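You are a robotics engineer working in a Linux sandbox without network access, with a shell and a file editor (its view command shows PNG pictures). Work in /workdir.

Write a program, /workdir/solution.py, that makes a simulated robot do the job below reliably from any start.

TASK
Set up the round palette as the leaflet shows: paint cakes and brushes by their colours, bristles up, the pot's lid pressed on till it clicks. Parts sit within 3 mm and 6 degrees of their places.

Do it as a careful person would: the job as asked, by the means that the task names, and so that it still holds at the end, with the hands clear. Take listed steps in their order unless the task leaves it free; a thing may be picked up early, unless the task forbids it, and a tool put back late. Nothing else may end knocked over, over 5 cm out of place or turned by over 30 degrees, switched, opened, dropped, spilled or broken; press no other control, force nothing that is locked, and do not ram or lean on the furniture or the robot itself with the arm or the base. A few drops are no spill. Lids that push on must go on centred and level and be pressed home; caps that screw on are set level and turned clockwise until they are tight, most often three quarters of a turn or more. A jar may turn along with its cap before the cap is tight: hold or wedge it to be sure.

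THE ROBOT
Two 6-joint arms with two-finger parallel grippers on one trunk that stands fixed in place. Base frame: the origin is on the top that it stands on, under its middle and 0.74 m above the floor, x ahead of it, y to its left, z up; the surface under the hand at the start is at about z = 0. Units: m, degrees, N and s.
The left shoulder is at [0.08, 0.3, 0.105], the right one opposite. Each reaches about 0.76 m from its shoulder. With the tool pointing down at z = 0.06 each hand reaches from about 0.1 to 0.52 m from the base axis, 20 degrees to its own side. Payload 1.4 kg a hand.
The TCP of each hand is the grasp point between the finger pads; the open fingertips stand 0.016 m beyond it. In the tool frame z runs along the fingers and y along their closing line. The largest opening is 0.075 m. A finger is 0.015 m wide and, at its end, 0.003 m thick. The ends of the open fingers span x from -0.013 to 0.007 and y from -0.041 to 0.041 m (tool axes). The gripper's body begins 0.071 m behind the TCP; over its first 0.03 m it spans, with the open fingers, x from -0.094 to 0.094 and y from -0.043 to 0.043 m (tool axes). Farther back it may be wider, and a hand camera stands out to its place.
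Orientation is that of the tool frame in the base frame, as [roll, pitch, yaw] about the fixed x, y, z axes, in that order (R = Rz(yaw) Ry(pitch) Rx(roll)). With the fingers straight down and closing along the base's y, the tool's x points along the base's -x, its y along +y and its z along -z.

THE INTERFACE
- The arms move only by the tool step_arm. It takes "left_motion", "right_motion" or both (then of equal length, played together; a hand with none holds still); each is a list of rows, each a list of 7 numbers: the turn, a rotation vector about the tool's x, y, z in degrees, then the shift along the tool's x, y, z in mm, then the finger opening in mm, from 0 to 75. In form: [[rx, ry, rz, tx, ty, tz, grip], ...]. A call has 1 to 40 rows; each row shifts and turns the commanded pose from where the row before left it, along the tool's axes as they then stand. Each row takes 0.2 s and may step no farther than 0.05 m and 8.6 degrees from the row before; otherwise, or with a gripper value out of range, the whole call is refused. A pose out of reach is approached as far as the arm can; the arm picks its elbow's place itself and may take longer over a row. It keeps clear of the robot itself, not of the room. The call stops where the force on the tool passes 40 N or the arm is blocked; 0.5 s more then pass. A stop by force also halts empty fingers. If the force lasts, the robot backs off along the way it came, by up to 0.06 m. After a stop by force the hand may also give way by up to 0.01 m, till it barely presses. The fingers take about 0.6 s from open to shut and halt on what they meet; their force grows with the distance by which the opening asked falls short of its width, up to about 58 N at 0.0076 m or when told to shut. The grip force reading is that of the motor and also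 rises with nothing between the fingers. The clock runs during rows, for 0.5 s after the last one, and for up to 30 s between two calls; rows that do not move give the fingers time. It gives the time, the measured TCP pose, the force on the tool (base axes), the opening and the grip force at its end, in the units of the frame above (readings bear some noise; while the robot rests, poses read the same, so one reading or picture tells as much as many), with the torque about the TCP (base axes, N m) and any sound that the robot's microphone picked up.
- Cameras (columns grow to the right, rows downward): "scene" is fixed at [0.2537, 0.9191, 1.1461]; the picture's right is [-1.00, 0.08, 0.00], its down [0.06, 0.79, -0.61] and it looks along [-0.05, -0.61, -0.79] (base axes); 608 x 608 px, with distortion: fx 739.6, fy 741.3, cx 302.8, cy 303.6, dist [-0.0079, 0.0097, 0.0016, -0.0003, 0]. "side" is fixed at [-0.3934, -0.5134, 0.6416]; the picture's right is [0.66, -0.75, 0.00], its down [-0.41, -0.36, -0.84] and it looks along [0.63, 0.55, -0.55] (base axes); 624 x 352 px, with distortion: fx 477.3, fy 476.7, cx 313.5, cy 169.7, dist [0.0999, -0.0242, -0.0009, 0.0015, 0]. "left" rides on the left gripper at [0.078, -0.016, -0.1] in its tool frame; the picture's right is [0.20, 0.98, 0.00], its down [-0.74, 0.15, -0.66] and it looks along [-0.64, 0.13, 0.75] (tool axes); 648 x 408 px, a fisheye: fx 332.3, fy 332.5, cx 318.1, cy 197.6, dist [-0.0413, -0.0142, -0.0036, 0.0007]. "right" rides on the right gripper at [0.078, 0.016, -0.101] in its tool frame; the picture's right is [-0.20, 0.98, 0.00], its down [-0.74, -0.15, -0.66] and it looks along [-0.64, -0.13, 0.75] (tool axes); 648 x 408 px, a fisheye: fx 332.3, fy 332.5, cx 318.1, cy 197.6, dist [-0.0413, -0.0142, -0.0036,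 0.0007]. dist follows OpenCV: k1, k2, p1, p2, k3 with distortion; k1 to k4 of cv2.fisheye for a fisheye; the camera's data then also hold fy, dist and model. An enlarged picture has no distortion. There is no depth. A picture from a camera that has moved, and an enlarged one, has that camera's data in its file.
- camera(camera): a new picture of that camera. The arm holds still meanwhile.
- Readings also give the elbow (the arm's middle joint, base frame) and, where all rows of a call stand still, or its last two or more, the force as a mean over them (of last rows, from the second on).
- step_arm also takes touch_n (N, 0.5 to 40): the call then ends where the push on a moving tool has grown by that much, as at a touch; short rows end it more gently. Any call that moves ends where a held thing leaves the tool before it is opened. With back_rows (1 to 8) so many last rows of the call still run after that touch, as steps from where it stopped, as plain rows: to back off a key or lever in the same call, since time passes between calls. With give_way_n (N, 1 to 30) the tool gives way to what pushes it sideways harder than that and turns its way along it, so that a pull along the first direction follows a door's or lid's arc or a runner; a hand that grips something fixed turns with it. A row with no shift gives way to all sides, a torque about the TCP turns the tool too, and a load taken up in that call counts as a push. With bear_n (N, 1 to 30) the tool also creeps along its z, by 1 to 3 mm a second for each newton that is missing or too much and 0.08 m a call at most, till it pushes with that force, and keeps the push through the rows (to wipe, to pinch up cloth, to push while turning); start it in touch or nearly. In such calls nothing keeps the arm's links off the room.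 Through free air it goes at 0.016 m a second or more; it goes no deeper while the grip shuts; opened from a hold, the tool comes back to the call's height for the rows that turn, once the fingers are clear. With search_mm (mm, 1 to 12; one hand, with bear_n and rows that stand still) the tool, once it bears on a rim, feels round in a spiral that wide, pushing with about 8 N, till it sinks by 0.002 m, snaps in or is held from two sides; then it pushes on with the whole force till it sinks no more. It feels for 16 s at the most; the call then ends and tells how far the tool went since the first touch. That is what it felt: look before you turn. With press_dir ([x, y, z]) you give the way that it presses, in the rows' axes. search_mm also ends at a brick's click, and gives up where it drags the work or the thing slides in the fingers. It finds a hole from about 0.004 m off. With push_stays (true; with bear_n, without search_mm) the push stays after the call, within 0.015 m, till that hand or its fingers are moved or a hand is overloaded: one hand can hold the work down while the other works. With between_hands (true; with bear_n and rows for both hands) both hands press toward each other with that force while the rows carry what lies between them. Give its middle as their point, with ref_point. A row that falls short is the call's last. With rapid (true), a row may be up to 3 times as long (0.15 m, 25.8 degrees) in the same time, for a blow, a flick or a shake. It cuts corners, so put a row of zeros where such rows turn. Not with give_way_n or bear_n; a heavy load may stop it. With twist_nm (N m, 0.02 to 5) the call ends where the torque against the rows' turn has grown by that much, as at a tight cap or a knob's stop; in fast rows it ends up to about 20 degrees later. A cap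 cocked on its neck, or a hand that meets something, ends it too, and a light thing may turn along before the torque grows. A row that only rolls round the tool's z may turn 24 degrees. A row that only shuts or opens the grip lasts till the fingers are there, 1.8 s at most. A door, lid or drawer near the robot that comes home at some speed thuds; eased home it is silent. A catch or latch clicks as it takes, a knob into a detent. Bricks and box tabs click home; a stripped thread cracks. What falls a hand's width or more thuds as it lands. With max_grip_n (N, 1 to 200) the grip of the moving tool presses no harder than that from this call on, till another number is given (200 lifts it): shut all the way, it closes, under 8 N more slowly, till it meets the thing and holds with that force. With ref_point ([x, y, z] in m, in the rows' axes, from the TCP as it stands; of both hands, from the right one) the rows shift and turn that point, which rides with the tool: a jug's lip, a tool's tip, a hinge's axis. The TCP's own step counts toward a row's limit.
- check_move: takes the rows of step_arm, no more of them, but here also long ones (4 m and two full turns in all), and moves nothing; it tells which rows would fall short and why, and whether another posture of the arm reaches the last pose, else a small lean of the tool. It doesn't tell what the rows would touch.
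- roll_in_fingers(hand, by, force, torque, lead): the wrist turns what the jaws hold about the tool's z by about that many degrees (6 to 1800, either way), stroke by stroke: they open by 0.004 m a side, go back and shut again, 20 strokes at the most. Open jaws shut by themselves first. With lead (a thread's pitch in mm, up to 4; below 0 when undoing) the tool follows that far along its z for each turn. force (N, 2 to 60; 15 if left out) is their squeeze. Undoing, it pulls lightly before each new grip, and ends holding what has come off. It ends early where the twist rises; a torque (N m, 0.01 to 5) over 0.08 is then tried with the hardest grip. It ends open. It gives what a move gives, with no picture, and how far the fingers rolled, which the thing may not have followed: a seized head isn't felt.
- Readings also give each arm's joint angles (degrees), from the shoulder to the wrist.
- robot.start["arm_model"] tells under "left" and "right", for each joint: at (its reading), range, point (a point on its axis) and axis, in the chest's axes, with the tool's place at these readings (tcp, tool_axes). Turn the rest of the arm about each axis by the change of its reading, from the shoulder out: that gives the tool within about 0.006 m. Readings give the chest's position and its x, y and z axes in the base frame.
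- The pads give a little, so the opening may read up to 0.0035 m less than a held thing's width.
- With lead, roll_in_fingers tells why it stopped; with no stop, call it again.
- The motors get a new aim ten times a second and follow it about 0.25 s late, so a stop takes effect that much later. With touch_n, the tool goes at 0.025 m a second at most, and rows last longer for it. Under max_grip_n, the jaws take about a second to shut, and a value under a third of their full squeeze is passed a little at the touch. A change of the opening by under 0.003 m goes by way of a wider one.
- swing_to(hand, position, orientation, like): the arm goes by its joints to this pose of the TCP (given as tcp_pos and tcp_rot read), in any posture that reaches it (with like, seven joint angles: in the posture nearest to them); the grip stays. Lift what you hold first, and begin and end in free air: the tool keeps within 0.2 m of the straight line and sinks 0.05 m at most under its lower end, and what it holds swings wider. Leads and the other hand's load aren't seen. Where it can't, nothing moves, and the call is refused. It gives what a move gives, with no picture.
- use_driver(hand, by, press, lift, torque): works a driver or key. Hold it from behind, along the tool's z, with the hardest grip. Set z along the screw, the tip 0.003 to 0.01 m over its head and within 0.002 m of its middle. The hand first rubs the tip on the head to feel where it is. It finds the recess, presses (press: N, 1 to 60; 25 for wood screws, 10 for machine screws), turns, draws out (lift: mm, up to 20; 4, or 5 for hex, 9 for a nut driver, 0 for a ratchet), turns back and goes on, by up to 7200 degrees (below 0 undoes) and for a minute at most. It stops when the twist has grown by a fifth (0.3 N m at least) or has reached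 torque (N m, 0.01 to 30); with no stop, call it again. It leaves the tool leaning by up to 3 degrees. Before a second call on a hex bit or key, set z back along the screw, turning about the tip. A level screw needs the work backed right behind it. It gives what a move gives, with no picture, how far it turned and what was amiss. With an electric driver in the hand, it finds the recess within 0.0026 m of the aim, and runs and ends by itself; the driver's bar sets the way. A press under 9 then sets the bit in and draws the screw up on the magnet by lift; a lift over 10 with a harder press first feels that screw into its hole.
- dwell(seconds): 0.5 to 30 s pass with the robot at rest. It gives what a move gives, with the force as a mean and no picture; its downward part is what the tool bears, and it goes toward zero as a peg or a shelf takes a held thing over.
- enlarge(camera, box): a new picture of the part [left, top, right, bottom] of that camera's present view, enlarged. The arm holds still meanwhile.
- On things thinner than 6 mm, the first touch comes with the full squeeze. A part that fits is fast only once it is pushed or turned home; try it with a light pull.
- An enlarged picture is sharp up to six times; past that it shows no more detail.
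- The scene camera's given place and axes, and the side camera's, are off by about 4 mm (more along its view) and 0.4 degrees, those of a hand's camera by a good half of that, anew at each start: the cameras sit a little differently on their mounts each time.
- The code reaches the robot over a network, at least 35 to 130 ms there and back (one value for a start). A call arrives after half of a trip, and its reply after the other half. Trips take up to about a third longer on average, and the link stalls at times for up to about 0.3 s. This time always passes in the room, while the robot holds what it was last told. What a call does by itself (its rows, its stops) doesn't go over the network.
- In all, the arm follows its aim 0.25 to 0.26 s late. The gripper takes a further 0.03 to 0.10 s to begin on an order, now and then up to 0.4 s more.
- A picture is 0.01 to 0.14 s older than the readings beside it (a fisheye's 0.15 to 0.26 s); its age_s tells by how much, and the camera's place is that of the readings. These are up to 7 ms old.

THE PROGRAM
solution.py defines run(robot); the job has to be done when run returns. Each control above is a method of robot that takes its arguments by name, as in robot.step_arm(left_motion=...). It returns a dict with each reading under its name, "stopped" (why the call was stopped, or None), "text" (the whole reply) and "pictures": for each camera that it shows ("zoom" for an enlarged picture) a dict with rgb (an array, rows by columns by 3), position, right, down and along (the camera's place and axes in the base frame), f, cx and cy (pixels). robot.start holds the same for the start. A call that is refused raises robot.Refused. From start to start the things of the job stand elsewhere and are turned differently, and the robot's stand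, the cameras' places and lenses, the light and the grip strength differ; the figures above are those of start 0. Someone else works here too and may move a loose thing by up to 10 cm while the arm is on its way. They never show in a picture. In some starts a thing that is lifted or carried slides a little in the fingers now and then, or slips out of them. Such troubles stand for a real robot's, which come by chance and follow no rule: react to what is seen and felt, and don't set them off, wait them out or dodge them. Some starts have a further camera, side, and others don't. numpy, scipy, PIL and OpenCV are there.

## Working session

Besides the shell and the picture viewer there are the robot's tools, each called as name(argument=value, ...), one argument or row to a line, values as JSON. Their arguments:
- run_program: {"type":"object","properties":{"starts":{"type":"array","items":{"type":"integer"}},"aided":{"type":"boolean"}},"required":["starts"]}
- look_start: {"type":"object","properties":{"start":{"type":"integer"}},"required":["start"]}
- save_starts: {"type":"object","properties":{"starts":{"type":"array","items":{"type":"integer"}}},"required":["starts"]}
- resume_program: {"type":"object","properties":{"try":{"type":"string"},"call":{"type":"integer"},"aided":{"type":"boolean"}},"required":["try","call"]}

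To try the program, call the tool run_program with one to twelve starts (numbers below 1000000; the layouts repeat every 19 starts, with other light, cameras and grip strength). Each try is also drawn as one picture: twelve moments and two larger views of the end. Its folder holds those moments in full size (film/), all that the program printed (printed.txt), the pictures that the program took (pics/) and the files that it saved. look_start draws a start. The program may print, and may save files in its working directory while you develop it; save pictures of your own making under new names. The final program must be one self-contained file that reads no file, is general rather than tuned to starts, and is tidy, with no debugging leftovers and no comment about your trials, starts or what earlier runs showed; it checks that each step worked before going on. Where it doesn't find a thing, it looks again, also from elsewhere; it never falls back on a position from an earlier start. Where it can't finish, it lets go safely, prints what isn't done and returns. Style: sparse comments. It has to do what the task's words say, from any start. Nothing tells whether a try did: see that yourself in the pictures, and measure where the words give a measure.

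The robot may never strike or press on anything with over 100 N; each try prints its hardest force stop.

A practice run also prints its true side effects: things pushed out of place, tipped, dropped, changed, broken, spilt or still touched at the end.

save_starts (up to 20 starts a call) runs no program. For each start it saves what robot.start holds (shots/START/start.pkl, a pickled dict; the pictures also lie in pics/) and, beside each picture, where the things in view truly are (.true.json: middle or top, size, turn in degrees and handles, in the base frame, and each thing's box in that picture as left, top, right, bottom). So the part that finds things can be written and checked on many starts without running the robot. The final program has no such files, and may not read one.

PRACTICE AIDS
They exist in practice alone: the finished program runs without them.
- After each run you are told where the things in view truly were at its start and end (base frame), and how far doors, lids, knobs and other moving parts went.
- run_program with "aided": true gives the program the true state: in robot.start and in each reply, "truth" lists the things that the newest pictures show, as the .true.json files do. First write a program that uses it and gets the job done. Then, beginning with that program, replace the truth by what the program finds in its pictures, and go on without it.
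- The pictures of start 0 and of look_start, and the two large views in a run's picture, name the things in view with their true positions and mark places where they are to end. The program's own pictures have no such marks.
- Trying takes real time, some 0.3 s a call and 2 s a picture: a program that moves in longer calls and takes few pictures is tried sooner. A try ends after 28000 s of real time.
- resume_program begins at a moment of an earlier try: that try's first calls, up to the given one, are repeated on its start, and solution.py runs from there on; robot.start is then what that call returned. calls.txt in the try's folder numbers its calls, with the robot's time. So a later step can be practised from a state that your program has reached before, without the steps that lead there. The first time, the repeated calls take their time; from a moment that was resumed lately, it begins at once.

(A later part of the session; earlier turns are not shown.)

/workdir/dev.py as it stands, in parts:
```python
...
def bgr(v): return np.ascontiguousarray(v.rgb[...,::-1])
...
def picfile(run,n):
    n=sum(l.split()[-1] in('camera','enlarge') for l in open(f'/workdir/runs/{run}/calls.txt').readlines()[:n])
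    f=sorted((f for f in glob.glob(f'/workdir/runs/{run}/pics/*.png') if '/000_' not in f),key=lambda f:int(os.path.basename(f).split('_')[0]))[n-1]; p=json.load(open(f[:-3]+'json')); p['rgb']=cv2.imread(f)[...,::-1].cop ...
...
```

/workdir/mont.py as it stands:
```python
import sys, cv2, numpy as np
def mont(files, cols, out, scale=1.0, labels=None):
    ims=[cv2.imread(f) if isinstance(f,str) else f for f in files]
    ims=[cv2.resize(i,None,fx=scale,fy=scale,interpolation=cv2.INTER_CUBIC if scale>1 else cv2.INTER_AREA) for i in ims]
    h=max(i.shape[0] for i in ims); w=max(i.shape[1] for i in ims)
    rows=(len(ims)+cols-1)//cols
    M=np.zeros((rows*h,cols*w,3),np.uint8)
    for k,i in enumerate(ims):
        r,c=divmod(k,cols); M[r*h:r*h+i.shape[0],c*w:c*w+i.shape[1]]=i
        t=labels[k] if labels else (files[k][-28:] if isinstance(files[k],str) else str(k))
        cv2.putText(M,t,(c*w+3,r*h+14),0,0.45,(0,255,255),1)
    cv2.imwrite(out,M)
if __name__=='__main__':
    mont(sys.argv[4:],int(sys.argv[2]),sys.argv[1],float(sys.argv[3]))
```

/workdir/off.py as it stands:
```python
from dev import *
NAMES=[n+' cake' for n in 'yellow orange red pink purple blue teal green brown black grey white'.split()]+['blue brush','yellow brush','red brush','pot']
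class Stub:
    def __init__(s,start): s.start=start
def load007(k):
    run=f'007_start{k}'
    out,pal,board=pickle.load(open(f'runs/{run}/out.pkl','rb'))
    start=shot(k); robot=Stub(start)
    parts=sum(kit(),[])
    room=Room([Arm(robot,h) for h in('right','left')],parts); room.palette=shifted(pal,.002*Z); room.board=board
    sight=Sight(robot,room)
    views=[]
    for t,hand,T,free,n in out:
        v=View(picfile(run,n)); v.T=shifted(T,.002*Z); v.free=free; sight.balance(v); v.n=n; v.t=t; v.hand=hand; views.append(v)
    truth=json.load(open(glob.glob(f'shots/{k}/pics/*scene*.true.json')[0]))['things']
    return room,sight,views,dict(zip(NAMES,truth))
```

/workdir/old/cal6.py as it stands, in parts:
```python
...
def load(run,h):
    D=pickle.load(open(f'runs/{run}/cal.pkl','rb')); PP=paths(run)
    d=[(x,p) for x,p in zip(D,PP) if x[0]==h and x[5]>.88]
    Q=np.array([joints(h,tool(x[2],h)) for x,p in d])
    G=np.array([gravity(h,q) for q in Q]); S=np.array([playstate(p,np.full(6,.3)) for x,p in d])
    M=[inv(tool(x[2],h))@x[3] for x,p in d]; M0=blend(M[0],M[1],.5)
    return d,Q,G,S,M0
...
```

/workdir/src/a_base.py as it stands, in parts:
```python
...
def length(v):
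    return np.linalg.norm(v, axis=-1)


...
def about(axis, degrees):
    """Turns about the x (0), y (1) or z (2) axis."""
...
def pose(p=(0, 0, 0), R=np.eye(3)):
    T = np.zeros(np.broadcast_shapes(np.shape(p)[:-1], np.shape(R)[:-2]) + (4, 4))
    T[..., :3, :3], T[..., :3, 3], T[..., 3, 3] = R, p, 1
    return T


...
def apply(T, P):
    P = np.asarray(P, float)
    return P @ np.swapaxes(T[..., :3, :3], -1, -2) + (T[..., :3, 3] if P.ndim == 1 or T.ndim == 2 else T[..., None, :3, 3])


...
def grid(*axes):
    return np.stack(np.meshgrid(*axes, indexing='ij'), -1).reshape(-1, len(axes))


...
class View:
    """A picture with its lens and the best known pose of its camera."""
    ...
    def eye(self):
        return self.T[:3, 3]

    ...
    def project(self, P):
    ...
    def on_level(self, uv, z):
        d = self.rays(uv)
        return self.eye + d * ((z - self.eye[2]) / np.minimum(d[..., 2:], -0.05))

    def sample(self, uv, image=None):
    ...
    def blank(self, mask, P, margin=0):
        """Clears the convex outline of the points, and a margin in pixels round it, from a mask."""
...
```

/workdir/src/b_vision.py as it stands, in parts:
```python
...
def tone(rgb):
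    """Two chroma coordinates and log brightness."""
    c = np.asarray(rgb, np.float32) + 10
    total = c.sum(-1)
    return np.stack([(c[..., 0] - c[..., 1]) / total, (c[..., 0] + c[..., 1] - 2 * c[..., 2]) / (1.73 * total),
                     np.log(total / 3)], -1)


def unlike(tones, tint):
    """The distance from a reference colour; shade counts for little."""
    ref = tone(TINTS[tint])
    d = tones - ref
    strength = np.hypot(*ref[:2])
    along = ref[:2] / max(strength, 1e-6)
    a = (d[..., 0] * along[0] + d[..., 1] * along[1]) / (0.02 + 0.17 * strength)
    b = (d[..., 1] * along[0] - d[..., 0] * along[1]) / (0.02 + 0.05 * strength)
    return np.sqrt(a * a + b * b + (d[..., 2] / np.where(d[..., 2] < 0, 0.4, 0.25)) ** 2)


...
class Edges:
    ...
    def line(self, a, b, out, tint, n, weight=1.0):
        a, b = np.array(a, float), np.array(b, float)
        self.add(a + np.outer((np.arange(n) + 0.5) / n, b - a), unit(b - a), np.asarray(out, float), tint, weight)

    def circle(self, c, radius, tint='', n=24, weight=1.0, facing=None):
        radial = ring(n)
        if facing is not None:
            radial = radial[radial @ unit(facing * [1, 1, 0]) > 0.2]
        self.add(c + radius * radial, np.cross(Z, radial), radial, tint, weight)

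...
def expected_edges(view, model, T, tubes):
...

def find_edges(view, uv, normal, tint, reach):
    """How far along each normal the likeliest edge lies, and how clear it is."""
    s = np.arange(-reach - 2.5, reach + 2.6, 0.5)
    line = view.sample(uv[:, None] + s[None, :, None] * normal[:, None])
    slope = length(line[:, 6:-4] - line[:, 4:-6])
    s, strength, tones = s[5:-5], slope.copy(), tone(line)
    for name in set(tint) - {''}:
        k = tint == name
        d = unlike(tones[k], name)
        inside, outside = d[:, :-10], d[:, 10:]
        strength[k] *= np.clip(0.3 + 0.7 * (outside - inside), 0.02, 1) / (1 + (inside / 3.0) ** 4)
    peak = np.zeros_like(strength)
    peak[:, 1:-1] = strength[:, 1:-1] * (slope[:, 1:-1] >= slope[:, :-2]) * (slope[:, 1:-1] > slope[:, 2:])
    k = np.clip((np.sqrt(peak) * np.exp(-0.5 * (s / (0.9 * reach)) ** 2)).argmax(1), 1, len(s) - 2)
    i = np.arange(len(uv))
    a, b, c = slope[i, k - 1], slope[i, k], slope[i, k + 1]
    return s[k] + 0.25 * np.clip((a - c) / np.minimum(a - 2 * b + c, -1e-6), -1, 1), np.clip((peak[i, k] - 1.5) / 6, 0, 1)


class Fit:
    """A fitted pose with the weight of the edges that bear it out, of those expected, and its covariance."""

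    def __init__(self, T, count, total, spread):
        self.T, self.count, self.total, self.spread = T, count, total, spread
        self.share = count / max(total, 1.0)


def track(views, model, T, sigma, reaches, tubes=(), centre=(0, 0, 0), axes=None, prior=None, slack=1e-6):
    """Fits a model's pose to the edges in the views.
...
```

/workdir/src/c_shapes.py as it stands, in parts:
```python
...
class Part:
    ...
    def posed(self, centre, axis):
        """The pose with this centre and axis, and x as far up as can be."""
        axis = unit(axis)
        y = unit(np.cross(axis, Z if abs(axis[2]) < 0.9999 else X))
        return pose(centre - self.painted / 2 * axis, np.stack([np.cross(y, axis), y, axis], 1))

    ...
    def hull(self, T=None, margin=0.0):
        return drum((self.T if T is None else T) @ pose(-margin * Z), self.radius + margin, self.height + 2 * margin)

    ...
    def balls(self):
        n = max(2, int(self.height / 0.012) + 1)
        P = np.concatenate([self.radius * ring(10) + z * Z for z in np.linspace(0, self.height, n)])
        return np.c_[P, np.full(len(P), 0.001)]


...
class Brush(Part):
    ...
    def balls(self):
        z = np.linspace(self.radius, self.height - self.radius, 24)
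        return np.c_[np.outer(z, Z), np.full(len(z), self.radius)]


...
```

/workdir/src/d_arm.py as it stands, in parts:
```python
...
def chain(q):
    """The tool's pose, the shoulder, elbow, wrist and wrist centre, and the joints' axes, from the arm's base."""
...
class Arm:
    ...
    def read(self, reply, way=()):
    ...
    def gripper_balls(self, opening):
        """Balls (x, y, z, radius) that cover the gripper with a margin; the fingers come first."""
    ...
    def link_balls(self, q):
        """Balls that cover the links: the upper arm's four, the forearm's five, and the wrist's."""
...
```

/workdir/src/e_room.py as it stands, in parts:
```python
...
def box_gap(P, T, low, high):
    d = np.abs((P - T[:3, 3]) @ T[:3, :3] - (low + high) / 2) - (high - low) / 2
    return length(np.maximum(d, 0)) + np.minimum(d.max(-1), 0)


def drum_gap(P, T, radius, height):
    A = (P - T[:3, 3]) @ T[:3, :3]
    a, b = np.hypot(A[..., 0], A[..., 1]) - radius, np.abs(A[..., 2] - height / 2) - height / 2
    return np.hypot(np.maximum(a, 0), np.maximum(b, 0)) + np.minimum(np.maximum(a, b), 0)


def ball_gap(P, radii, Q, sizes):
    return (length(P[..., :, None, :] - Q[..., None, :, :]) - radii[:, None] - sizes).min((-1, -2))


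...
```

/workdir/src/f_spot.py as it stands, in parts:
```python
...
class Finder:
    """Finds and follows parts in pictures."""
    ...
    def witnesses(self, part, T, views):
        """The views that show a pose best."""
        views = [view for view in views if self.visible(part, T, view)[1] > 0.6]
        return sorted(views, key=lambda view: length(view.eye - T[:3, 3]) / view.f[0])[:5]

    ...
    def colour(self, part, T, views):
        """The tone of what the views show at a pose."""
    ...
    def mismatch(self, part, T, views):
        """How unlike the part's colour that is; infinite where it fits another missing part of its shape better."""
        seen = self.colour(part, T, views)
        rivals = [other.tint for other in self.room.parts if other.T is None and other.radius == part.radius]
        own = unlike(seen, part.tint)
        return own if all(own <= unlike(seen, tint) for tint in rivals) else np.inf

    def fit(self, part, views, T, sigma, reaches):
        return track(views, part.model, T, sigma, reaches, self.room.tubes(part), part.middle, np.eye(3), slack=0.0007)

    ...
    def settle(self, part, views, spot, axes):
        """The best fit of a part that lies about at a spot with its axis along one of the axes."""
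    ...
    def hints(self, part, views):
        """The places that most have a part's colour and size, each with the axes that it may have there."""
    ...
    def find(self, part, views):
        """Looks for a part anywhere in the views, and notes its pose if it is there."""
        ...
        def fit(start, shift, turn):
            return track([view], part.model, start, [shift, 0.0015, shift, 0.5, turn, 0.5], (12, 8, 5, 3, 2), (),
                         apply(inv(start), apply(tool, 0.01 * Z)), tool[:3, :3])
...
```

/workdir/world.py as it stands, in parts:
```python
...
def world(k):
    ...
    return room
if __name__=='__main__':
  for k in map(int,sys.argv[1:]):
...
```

```bash
cd /workdir && python3 - <<'E'
import re
def sub(path, old, new):
    s=open(path).read(); assert s.count(old)==1,(path,old[:60],s.count(old)); open(path,'w').write(s.replace(old,new))
s=open('src/b_vision.py').read()
a=s.index('def find_edges'); b=s.index('class Fit:')
s=s[:a]+'''def find_edges(view, uv, normal, tint, reach):
    """How far along each normal the likeliest edge lies, and how clear it is."""
    s = np.arange(-reach - 2.5, reach + 2.6, 0.5)
    points, tangent = uv[:, None] + s[None, :, None] * normal[:, None], normal[:, None, ::-1] * [1, -1]
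    lines = view.sample(np.stack([points - 0.8 * tangent, points + 0.8 * tangent]))
    logs, tones = np.log(lines + 25), tone(lines.mean(0))
    slope = length((logs[:, :, 6:-4] - logs[:, :, 4:-6]).mean(0))
    askew = length(logs[1] - logs[0])[:, 5:-5] / 1.6
    s, clear, appeal = s[5:-5], slope ** 3 / (slope ** 2 + 2 * askew ** 2 + 1e-9), np.ones_like(slope)
    for name in set(tint) - {''}:
        k = tint == name
        d = unlike(tones[k], name, 0.7)
        inside, outside = d[:, :-10], d[:, 10:]
        clear[k] *= np.clip(0.7 + 0.5 * (outside - inside), 0.02, 1) / (1 + (inside / 3.0) ** 4)
        appeal[k] = np.clip(0.4 + 0.6 * (outside - inside), 0.2, 1)
    clear[:, 1:-1] *= (slope[:, 1:-1] >= slope[:, :-2]) & (slope[:, 1:-1] > slope[:, 2:])
    k = 1 + (np.sqrt(clear * appeal) * np.exp(-0.5 * (s / (0.9 * reach)) ** 2))[:, 1:-1].argmax(1)
    i = np.arange(len(uv))
    a, b, c = slope[i, k - 1], slope[i, k], slope[i, k + 1]
    return s[k] + 0.25 * np.clip((a - c) / np.minimum(a - 2 * b + c, -1e-9), -1, 1), np.clip((clear[i, k] - 0.008) / 0.03, 0, 1)


'''+s[b:]
open('src/b_vision.py','w').write(s)
sub('src/b_vision.py','def unlike(tones, tint):','def unlike(tones, tint, shade=0.4):')
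sub('src/b_vision.py','np.where(d[..., 2] < 0, 0.4, 0.25)','np.where(d[..., 2] < 0, shade, 0.25)')
E
cat /tmp/t6.py; grep -l "state\|\[\[" runs/00[4-8]*/{dev.log,printed.txt} 2>/dev/null
```

```text
import sys; sys.path.insert(0,'/workdir')
from off import *
k=int(sys.argv[1])
room,sight,views,truth=load007(k)
F=Finder(room)
vs=[v for v in views if v.model][::3]
print(len(vs))
order=sorted(room.parts,key=lambda p:-p.radius*p.height)
for p in order:
    t=time.time(); ok=F.find(p,vs)
    if not ok: print(k,p.name,'NOT FOUND',[h[0] for h in F.hints(p,vs)],truth.get(p.name,{}).get('centre')); continue
    tr=truth.get(p.name); c=p.centre if not p.slim else apply(p.T,.075*Z)
    near=F.witnesses(p,p.T,vs); col=F.colour(p,p.T,near)
    print(k,'%-13s'%p.name,'score %.2f'%p.score,len(near),((c-tr['centre'])*1e3).round(1) if tr else c,'tilt %.0f'%angle(p.T[:3,2],Z),tr and tr['tilt'],'az %.0f'%bearing(p.T[:3,2]),'dtone',col-tone(TINTS[p.tint]),'%.1fs'%(time.time()-t))
runs/007_start4/dev.log
runs/007_start9/dev.log
```

```bash
cd /workdir && grep -A7 "\[\[" runs/007_start4/dev.log | head -16; cat > /tmp/e1.py <<'E'
import sys; sys.path.insert(0,'/workdir')
import dev
from off import *
dev.dbg=lambda *a:None
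if sys.argv[1]=='old':
    s=open('old/s009/b_vision.py').read(); exec(s[s.index('def find_edges'):s.index('class Fit:')],dev.__dict__)
res={}
for k in (4,9):
    room,sight,views,truth=load007(k); F=Finder(room)
    vs=[v for v in views if v.model][::2]
    for p in 2*sorted(room.parts,key=lambda p:-p.radius*p.height):
        if p.T is None: F.find(p,vs)
    for p in room.parts:
        if p.T is None: print('miss',k,p.name); continue
        r=res.setdefault(p.name,([],[])); T=p.T
        for v in F.witnesses(p,T,vs): r[0].append(F.fit(p,[v],T,[.004,.004,.0007,1,1,5],(5,3,2)).share)
        for v in vs[::3]:
            w=copy.copy(v); w.free=v.free.copy(); w.blank(w.free,p.hull(T),4); p.T=None
            for spot,axes in F.hints(p,[w]):
                if F.witnesses(p,p.posed(spot,axes[0]),[w]) and unlike(F.colour(p,p.posed(spot,axes[0]),[w]),p.tint)<5:
                    f=F.settle(p,[w],spot,axes[:9:2])
                    if F.mismatch(p,f.T,[w])<4: r[1].append(f.share)
            p.T=T
for n,(a,b) in res.items(): print('%-13s true min %.2f med %.2f'%(n,min(a),np.median(a)),'false',np.sort(b)[::-1][:3].round(2))
E
(python3 /tmp/e1.py old > /tmp/o1 2>&1 & python3 /tmp/e1.py new > /tmp/o2 2>&1; wait); paste /tmp/o1 /tmp/o2 | column -t -s$'\t'
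```

```text
right [[-0.0111 -0.0034 -0.0032 -0.0011 -0.0121 -0.0014]
 [ 0.0047  0.0022 -0.0031  0.0013  0.0006  0.0012]
 [-0.11   -0.0416  0.1026 -3.4112 -0.868  -2.4152]
 [-0.      0.0408 -0.0065  0.1431  0.1788 -0.001 ]
 [ 0.0824 -0.      0.      0.0331  0.1728 -0.0382]
 [-0.0317 -0.0167  0.0596  0.0208 -0.0261  0.013 ]]
  fit 0.00 0 [-0.  0.  0.  0.  0.  0.]
  fit 0.00 0 [-0.  0.  0.  0.  0.  0.]
--
right [[-0.0107 -0.0044 -0.0018 -0.0043 -0.0102 -0.0004]
 [ 0.0047  0.0022 -0.0031  0.0016  0.0005  0.0017]
 [-0.0329 -0.1365  0.3758 -3.7235 -0.8889 -2.2388]
 [-0.      0.0319 -0.0096  0.1685  0.1395 -0.0011]
 [ 0.0885 -0.0001  0.0002  0.0206  0.1396 -0.0436]
 [ 0.0184 -0.0195  0.0371  0.0142  0.0172  0.0018]]
  fit 0.98 430 [-4.3403 -4.7617 10.4392 -1.8172 -0.2045  0.0042]bash: column: command not found
```

```bash
cd /workdir && paste /tmp/o1 /tmp/o2 | expand -t 62; grep -A3 "^left \[\[" runs/007_start4/dev.log | tail -4
```

```text
/workdir/src/b_vision.py:30: RuntimeWarning: invalid value encountered in scalar subtract                                   /workdir/src/b_vision.py:30: RuntimeWarning: invalid value encountered in scalar subtract
  b = (d[..., 1] * along[0] - d[..., 0] * along[1]) / (0.02 + 0.05 * strength)                                                b = (d[..., 1] * along[0] - d[..., 0] * along[1]) / (0.02 + 0.05 * strength)
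pink cake     true min 0.63 med 0.84 false [0.75 0.67 0.66]   /workdir/src/b_vision.py:29: RuntimeWarning: invalid value encountered in multiply
red cake      true min 0.76 med 0.98 false [0.77 0.69 0.37]     a = (d[..., 0] * along[0] + d[..., 1] * along[1]) / (0.02 + 0.17 * strength)
orange cake   true min 0.77 med 0.91 false [0.83 0.76 0.66]   /workdir/src/b_vision.py:30: RuntimeWarning: invalid value encountered in multiply
yellow cake   true min 0.77 med 0.85 false [0.67 0.58 0.51]     b = (d[..., 1] * along[0] - d[..., 0] * along[1]) / (0.02 + 0.05 * strength)
green cake    true min 0.60 med 0.94 false [0.82 0.78 0.55]   pink cake     true min 0.78 med 0.88 false [0.72 0.69 0.62]
teal cake     true min 0.93 med 0.96 false [0.13]             red cake      true min 0.76 med 0.91 false [0.72 0.68 0.61]
blue cake     true min 0.95 med 0.97 false []                 orange cake   true min 0.86 med 0.90 false [0.79 0.78 0.72]
purple cake   true min 0.91 med 0.94 false [0.29 0.24 0.23]   yellow cake   true min 0.78 med 0.85 false [0.65 0.57 0.5 ]
white cake    true min 0.66 med 0.83 false [0.74 0.65 0.65]   green cake    true min 0.59 med 0.86 false [0.79 0.78 0.6 ]
grey cake     true min 0.76 med 0.79 false [0.7  0.64 0.61]   teal cake     true min 0.79 med 0.91 false [0.45 0.4  0.28]
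black cake    true min 0.72 med 0.82 false [0.79 0.57 0.55]   blue cake     true min 0.83 med 0.94 false []
brown cake    true min 0.65 med 0.92 false [0.81 0.64 0.61]   purple cake   true min 0.80 med 0.89 false [0.4  0.3  0.26]
dish          true min 0.63 med 0.71 false [0.76 0.49 0.45]   white cake    true min 0.66 med 0.87 false [0.71 0.66 0.63]
pot           true min 0.53 med 0.72 false [0.46 0.44 0.42]   grey cake     true min 0.80 med 0.89 false [0.65 0.63 0.55]
lid           true min 0.87 med 0.95 false [0.56 0.56 0.49]   black cake    true min 0.52 med 0.85 false [0.81 0.67 0.55]
blue brush    true min 0.78 med 0.88 false []                 brown cake    true min 0.86 med 0.94 false [0.82 0.68 0.62]
yellow brush  true min 0.68 med 0.77 false [0.53 0.49 0.48]   dish          true min 0.49 med 0.65 false [0.84 0.75 0.63]
red brush     true min 0.68 med 0.87 false [0.45 0.39 0.29]   pot           true min 0.42 med 0.61 false [0.59 0.58 0.54]
                                                              lid           true min 0.87 med 0.93 false [0.6  0.59 0.51]
                                                              blue brush    true min 0.74 med 0.89 false []
                                                              yellow brush  true min 0.75 med 0.84 false [0.52 0.51 0.48]
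                                                              red brush     true min 0.75 med 0.85 false [0.64 0.37 0.36]
left [[ 0.0109 -0.0041 -0.0031  0.0045 -0.0164 -0.0006]
 [-0.0005  0.0002  0.0024 -0.0013 -0.0019  0.0008]
 [-0.0506  0.0452  0.2634  1.4882 -0.5589  0.2919]
 [-0.      0.0507  0.0574  0.1988  0.1731  0.0002]
```

```bash
cd /workdir && cat > /tmp/e2.py <<'E'
import sys,warnings; sys.path.insert(0,'/workdir'); warnings.simplefilter('ignore')
import dev
from off import *
dev.dbg=lambda *a:None
def tile(v,p,f,label):
    P,uv,n,t,w=expected_edges(v,p.model,f.T,()); e,c=find_edges(v,uv,n,t,2)
    mid=v.project(apply(f.T,p.middle)); half=int(max(np.ptp(uv,axis=0).max()*.8,20)); sc=130/half
    M=np.array([[sc,0,130-sc*mid[0]],[0,sc,130-sc*mid[1]]]); im=cv2.warpAffine(bgr(v),M,(260,260),flags=cv2.INTER_CUBIC)
    for q,g in zip((uv-mid)*sc+130,c/(1+(e/.9)**4)): cv2.circle(im,tuple(int(x) for x in q),1,(0,255,0) if g>.6 else (0,255,255) if g>.3 else (0,0,255),-1)
    cv2.putText(im,'%s %.2f %d'%(label,f.share,f.count),(3,14),0,.5,(255,255,255),1); return im
if __name__=='__main__':
  T_,F_=[],[]
  for k in (4,9):
    room,sight,views,truth=load007(k); F=Finder(room)
    vs=[v for v in views if v.model][::2]
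    for p in 2*sorted(room.parts,key=lambda p:-p.radius*p.height):
        if p.T is None: F.find(p,vs)
    for p in room.parts:
        T=p.T
        for v in F.witnesses(p,T,vs):
            f=F.fit(p,[v],T,[.004,.004,.0007,1,1,5],(5,3,2)); T_.append((f.share,tile(v,p,f,p.name)))
        for v in vs[::3]:
            w=copy.copy(v); w.free=v.free.copy(); w.blank(w.free,p.hull(T),4); p.T=None
            for spot,axes in F.hints(p,[w]):
                if F.witnesses(p,p.posed(spot,axes[0]),[w]) and unlike(F.colour(p,p.posed(spot,axes[0]),[w]),p.tint)<5:
                    f=F.settle(p,[w],spot,axes[:9:2])
                    if F.mismatch(p,f.T,[w])<4 and f.share>.6: F_.append((-f.share,tile(w,p,f,p.name)))
            p.T=T
  mont([t for _,t in sorted(T_,key=lambda x:x[0])[:12]]+[t for _,t in sorted(F_,key=lambda x:x[0])[:18]],6,'v/a.png',1.0)
E
python3 /tmp/e2.py
```

```text
(no output)
```

View /workdir/v/a.png

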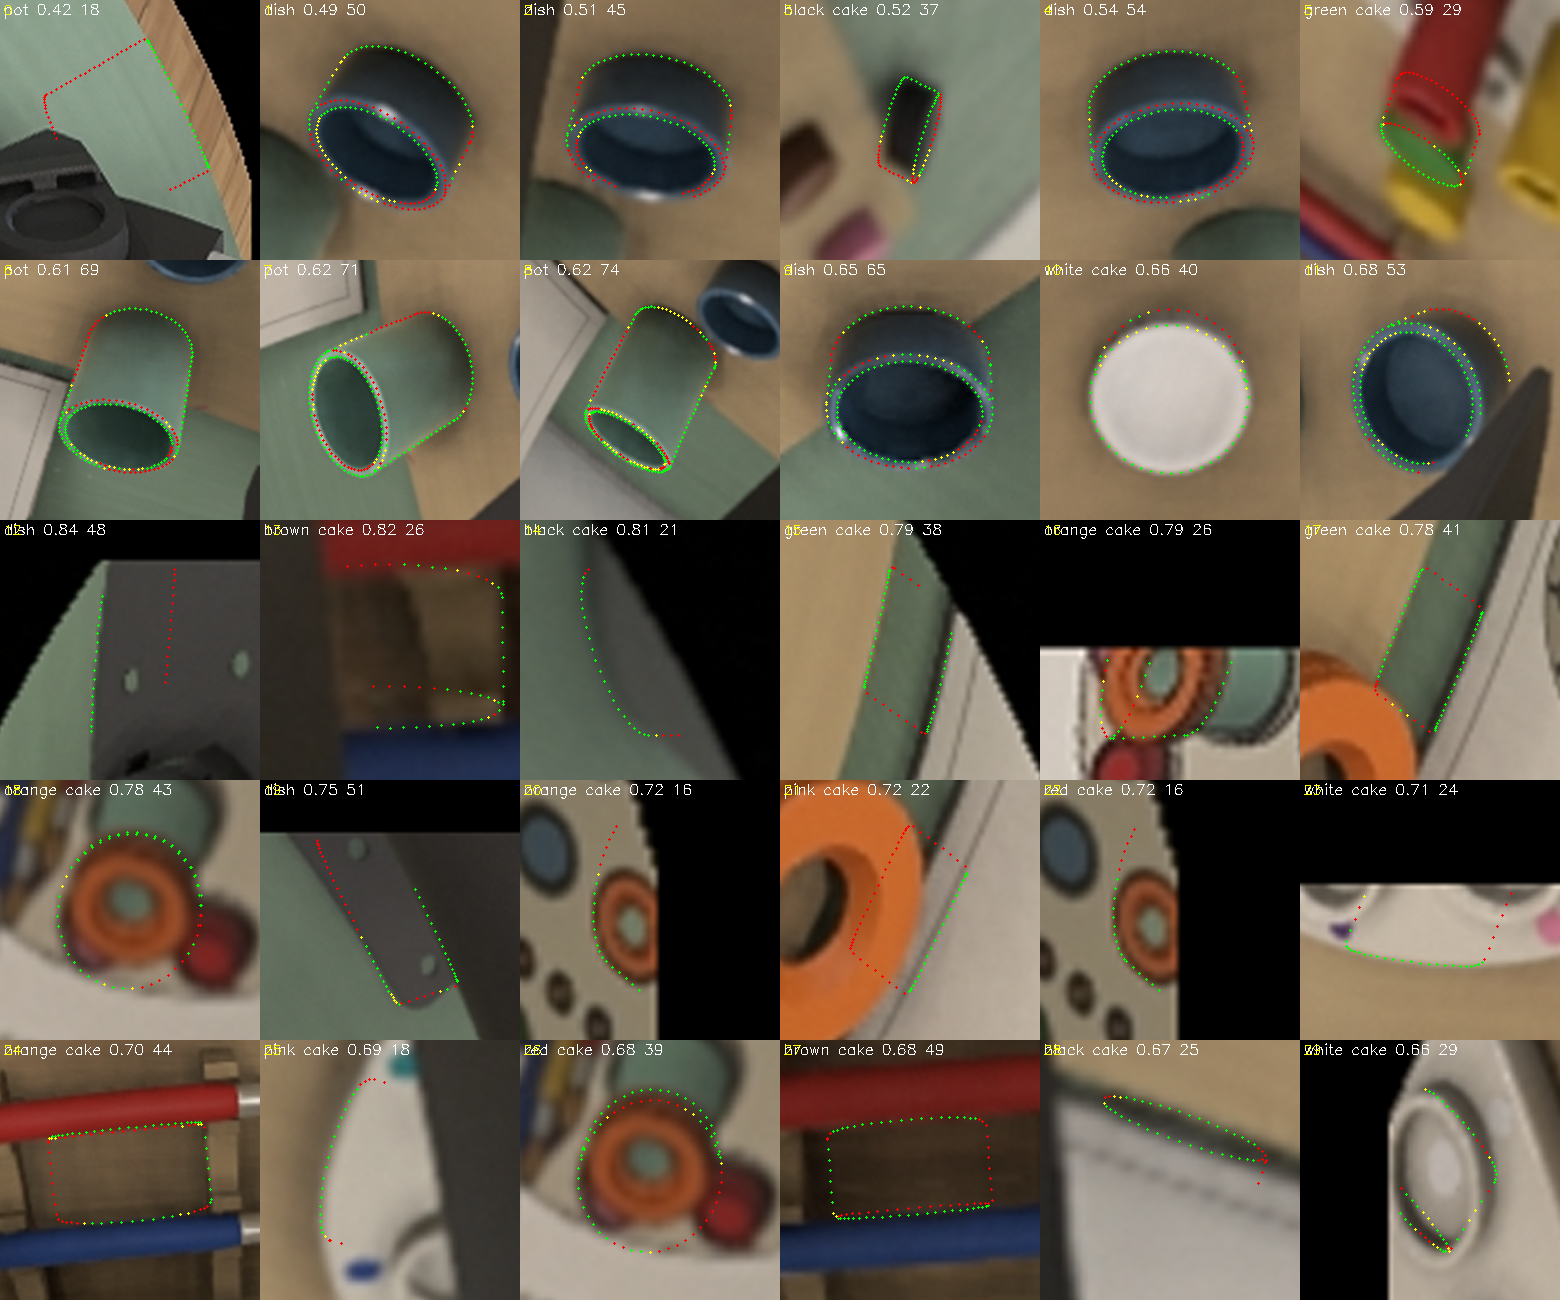

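```bash
cd /workdir && cat > /tmp/r3.py <<'E'
import sys; sys.path.insert(0,'/workdir')
from world import *
from scipy.optimize import minimize
D=[]
for k in (0,4):
    out=pickle.load(open(f'runs/010_start{k}/out.pkl','rb'))
    room=world(k); arm=room.arms[1]; arm.cal.state*=0
    D.append((arm,np.array([o[0] for o in out]),np.array(['body' in o[1] for o in out])))
def gaps(x,i):
    arm,q,bad=D[i]; balls,f=arm.gripper_balls(.044); balls=balls.copy(); balls[-4:,3]+=x[0]*1e-3
    qq=q+np.r_[0,0,0,x[8+3*i:11+3*i]]
    T=arm.base@chain(qq)[0]; P=apply(T,balls[:,:3]); links,s=arm.link_balls(qq)
    foot=pose(arm.base[:3,3]*[1,1,0])
    G=(drum_gap(P,foot,.046+x[1]*1e-3,.13)-balls[:,3]).min(1)
    c=arm.base[:3,3]+about(2,q[:,0])@(np.array([.02,0,0])+x[2:5]*1e-3)
    S=(length(P-c[:,None])-balls[:,3]-.045-x[5]*1e-3).min(1)
    return np.c_[G,S,ball_gap(P,balls[:,3],links[:,:7],s[:7])-x[6]*1e-3]*1e3
def loss(x): return sum(np.log1p(np.exp(np.where(D[i][2],1,-1)*gaps(x,i).min(1).clip(-12,12)/2)).sum() for i in (0,1))+((x[8:]/3)**2).sum()
for x0 in (np.zeros(14),np.r_[0,0,0,20,0,5,-8,np.zeros(7)],np.r_[0,0,0,-20,0,5,-8,np.zeros(7)]):
    r=minimize(loss,x0,method='BFGS',options=dict(eps=1e-2,maxiter=40)); print(round(r.fun),r.x.round(1))
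    for i in (0,1):
        g=gaps(r.x,i).min(1); bad=D[i][2]; print('  bad',np.sort(g[bad]).round()[-8:],'ok',np.sort(g[~bad]).round()[:8])
E
time python3 /tmp/r3.py
```

```text
126 [  9.8  -0.6   2.8  41.3 -91.4  12.1 -16.7   0.    2.2  -0.3  -1.2   2.6   2.2  -1.2]
  bad [2. 2. 2. 3. 5. 6. 7. 9.] ok [-19. -13. -10.  -7.  -5.  -4.  -3.  -2.]
  bad [ 1.  1.  6.  6. 12. 15. 38. 46.] ok [-15. -10.  -7.  -3.  -3.  -3.  -2.  -1.]
124 [  13.8   -4.7 -169.6   46.8 -139.1  170.9  -23.3    0.     3.3    0.5    0.2    3.1    2.5   -2.5]
  bad [ 2.  2.  3.  4.  4.  4.  4. 16.] ok [-17. -11. -11.  -9.  -6.  -3.  -2.  -2.]
  bad [ 4.  5.  5.  5.  9. 14. 41. 49.] ok [-18.  -3.  -3.  -3.  -2.   0.   1.   1.]
201 [  5.9   4.8  -9.2 -10.5  -1.4  -6.1 -14.2   0.    2.3   3.6   0.1   3.5   7.1  -2.3]
  bad [ 7.  9. 10. 10. 16. 18. 18. 20.] ok [-15.  -9.  -8.  -5.  -4.  -1.  -1.  -0.]
  bad [ 9.  9. 10. 14. 14. 19. 32. 41.] ok [-21.  -7.  -7.  -6.  -6.  -6.  -5.  -4.]
real	2m22.131s
user	1m55.631s
sys	0m26.485s
```

```bash
cd /workdir && cat > /tmp/r4.py <<'E'
import sys; sys.path.insert(0,'/workdir')
from world import *
for k in (0,4):
    out=pickle.load(open(f'runs/010_start{k}/out.pkl','rb'))
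    room=world(k); arm=room.arms[1]; arm.cal.state*=0
    q=np.array([o[0] for o in out]); bad=np.array(['body' in o[1] for o in out])
    T=arm.base@chain(q+[0,0,0,2.5,0,0])[0]; balls,f=arm.gripper_balls(.044); P=apply(T,balls[:,:3]); links,s=arm.link_balls(q)
    foot=pose(arm.base[:3,3]*[1,1,0]); cam=np.zeros(len(balls),bool); cam[-4:]=True
    G=drum_gap(P,foot,.046,.13)-balls[:,3]; B=box_gap(P,foot,np.array([-0.04,-0.103,0]),np.array([0.04,0.103,0.005]))-balls[:,3]
    gs=np.c_[G[:,cam].min(1)-.01,G[:,~cam].min(1),B[:,cam].min(1)-.01,B[:,~cam].min(1)-.01,ball_gap(P,balls[:,3],links[:,:7],s[:7])+.008]*1e3; w=gs.argmin(1)
    for j,name in enumerate(['cam-col','body-col','cam-plate','body-plate','link']):
        m=w==j; print(k,name,'bad',np.sort(gs[m&bad,j]).round()[-6:],'(%d)'%(m&bad).sum(),'ok',np.sort(gs[m&~bad,j]).round()[:6],'(%d)'%(m&~bad).sum())
E
python3 /tmp/r4.py
```

```text
0 cam-col bad [-1. -1.  3.  5. 10. 20.] (39) ok [-16.  -8.  -4.  -1.  -0.   1.] (54)
0 body-col bad [-1.  0.  1.  2.  3. 11.] (30) ok [-5. -1.  4.  5.  5.  6.] (70)
0 cam-plate bad [-9.  5. 11. 18.] (4) ok [] (0)
0 body-plate bad [-11.  -8.  -5.  -4.  -3.  13.] (9) ok [-0. 12. 13. 19. 20. 27.] (10)
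0 link bad [-4. -3. -2. -2.  0.  4.] (12) ok [-1. -0.  2.  5.  6.  9.] (32)
4 cam-col bad [-5. -3.  6.  8. 12. 13.] (38) ok [-11.   0.   0.   1.   2.   3.] (67)
4 body-col bad [12. 15. 18. 20. 38. 46.] (31) ok [-10.  -6.  -6.  -3.  -2.  -1.] (66)
4 cam-plate bad [-25.  -1.   5.   8.  10.  21.] (6) ok [10. 22. 28. 31.] (4)
4 body-plate bad [-14. -12.  -8.  -1.   1.   7.] (9) ok [15. 15. 17. 19. 23. 25.] (9)
4 link bad [-5. -4. -1. 10.] (4) ok [-4.  3.  7.  8. 13. 13.] (26)
```

```bash
cd /workdir && cat > /tmp/r5.py <<'E'
import sys; sys.path.insert(0,'/workdir')
from world import *
v=View(picfile('009_start18',787)); b=Brush('blue')
uv=np.array([[ (848-583)/.9, 37/.9],[(884-583)/.9,222/.9]])
best=None
for z in np.arange(.0,.06,.004):
    P=v.on_level(uv,z); 
    if best is None or abs(length(P[1]-P[0])-.105)<best[0]: best=(abs(length(P[1]-P[0])-.105),P)
P=best[1]; T=b.posed(P.mean(0),P[1]-P[0])
f=track([v],b.model,T,[.01,.01,.01,3,3,3],(10,6,3,2),centre=b.middle,axes=np.eye(3)); print(f.share,f.T[:3,2]); T=b.posed(apply(f.T,b.middle),f.T[:3,2])
ys,zs=np.arange(-.07,.07,.0002),np.arange(-.01,.16,.0002)
ims=[]
for x in (0,-.006):
    G=grid([x],ys,zs); im=v.sample(v.project(apply(T,G)),v.rgb.astype(np.float32)).reshape(len(ys),len(zs),3)[...,::-1]*1.5
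    im=np.ascontiguousarray(im.clip(0,255).astype(np.uint8))
    for z in range(0,160,10): cv2.line(im,((z+10)*5,0),((z+10)*5,12),(255,255,255),1); cv2.putText(im,str(z),((z+10)*5-10,26),0,.4,(255,255,255),1)
    ims.append(im)
mont(ims,2,'v/a.png',.9)
E
python3 /tmp/r5.py
```

```text
0.9080268687365177 [ 0.999 -0.051  0.002]
```

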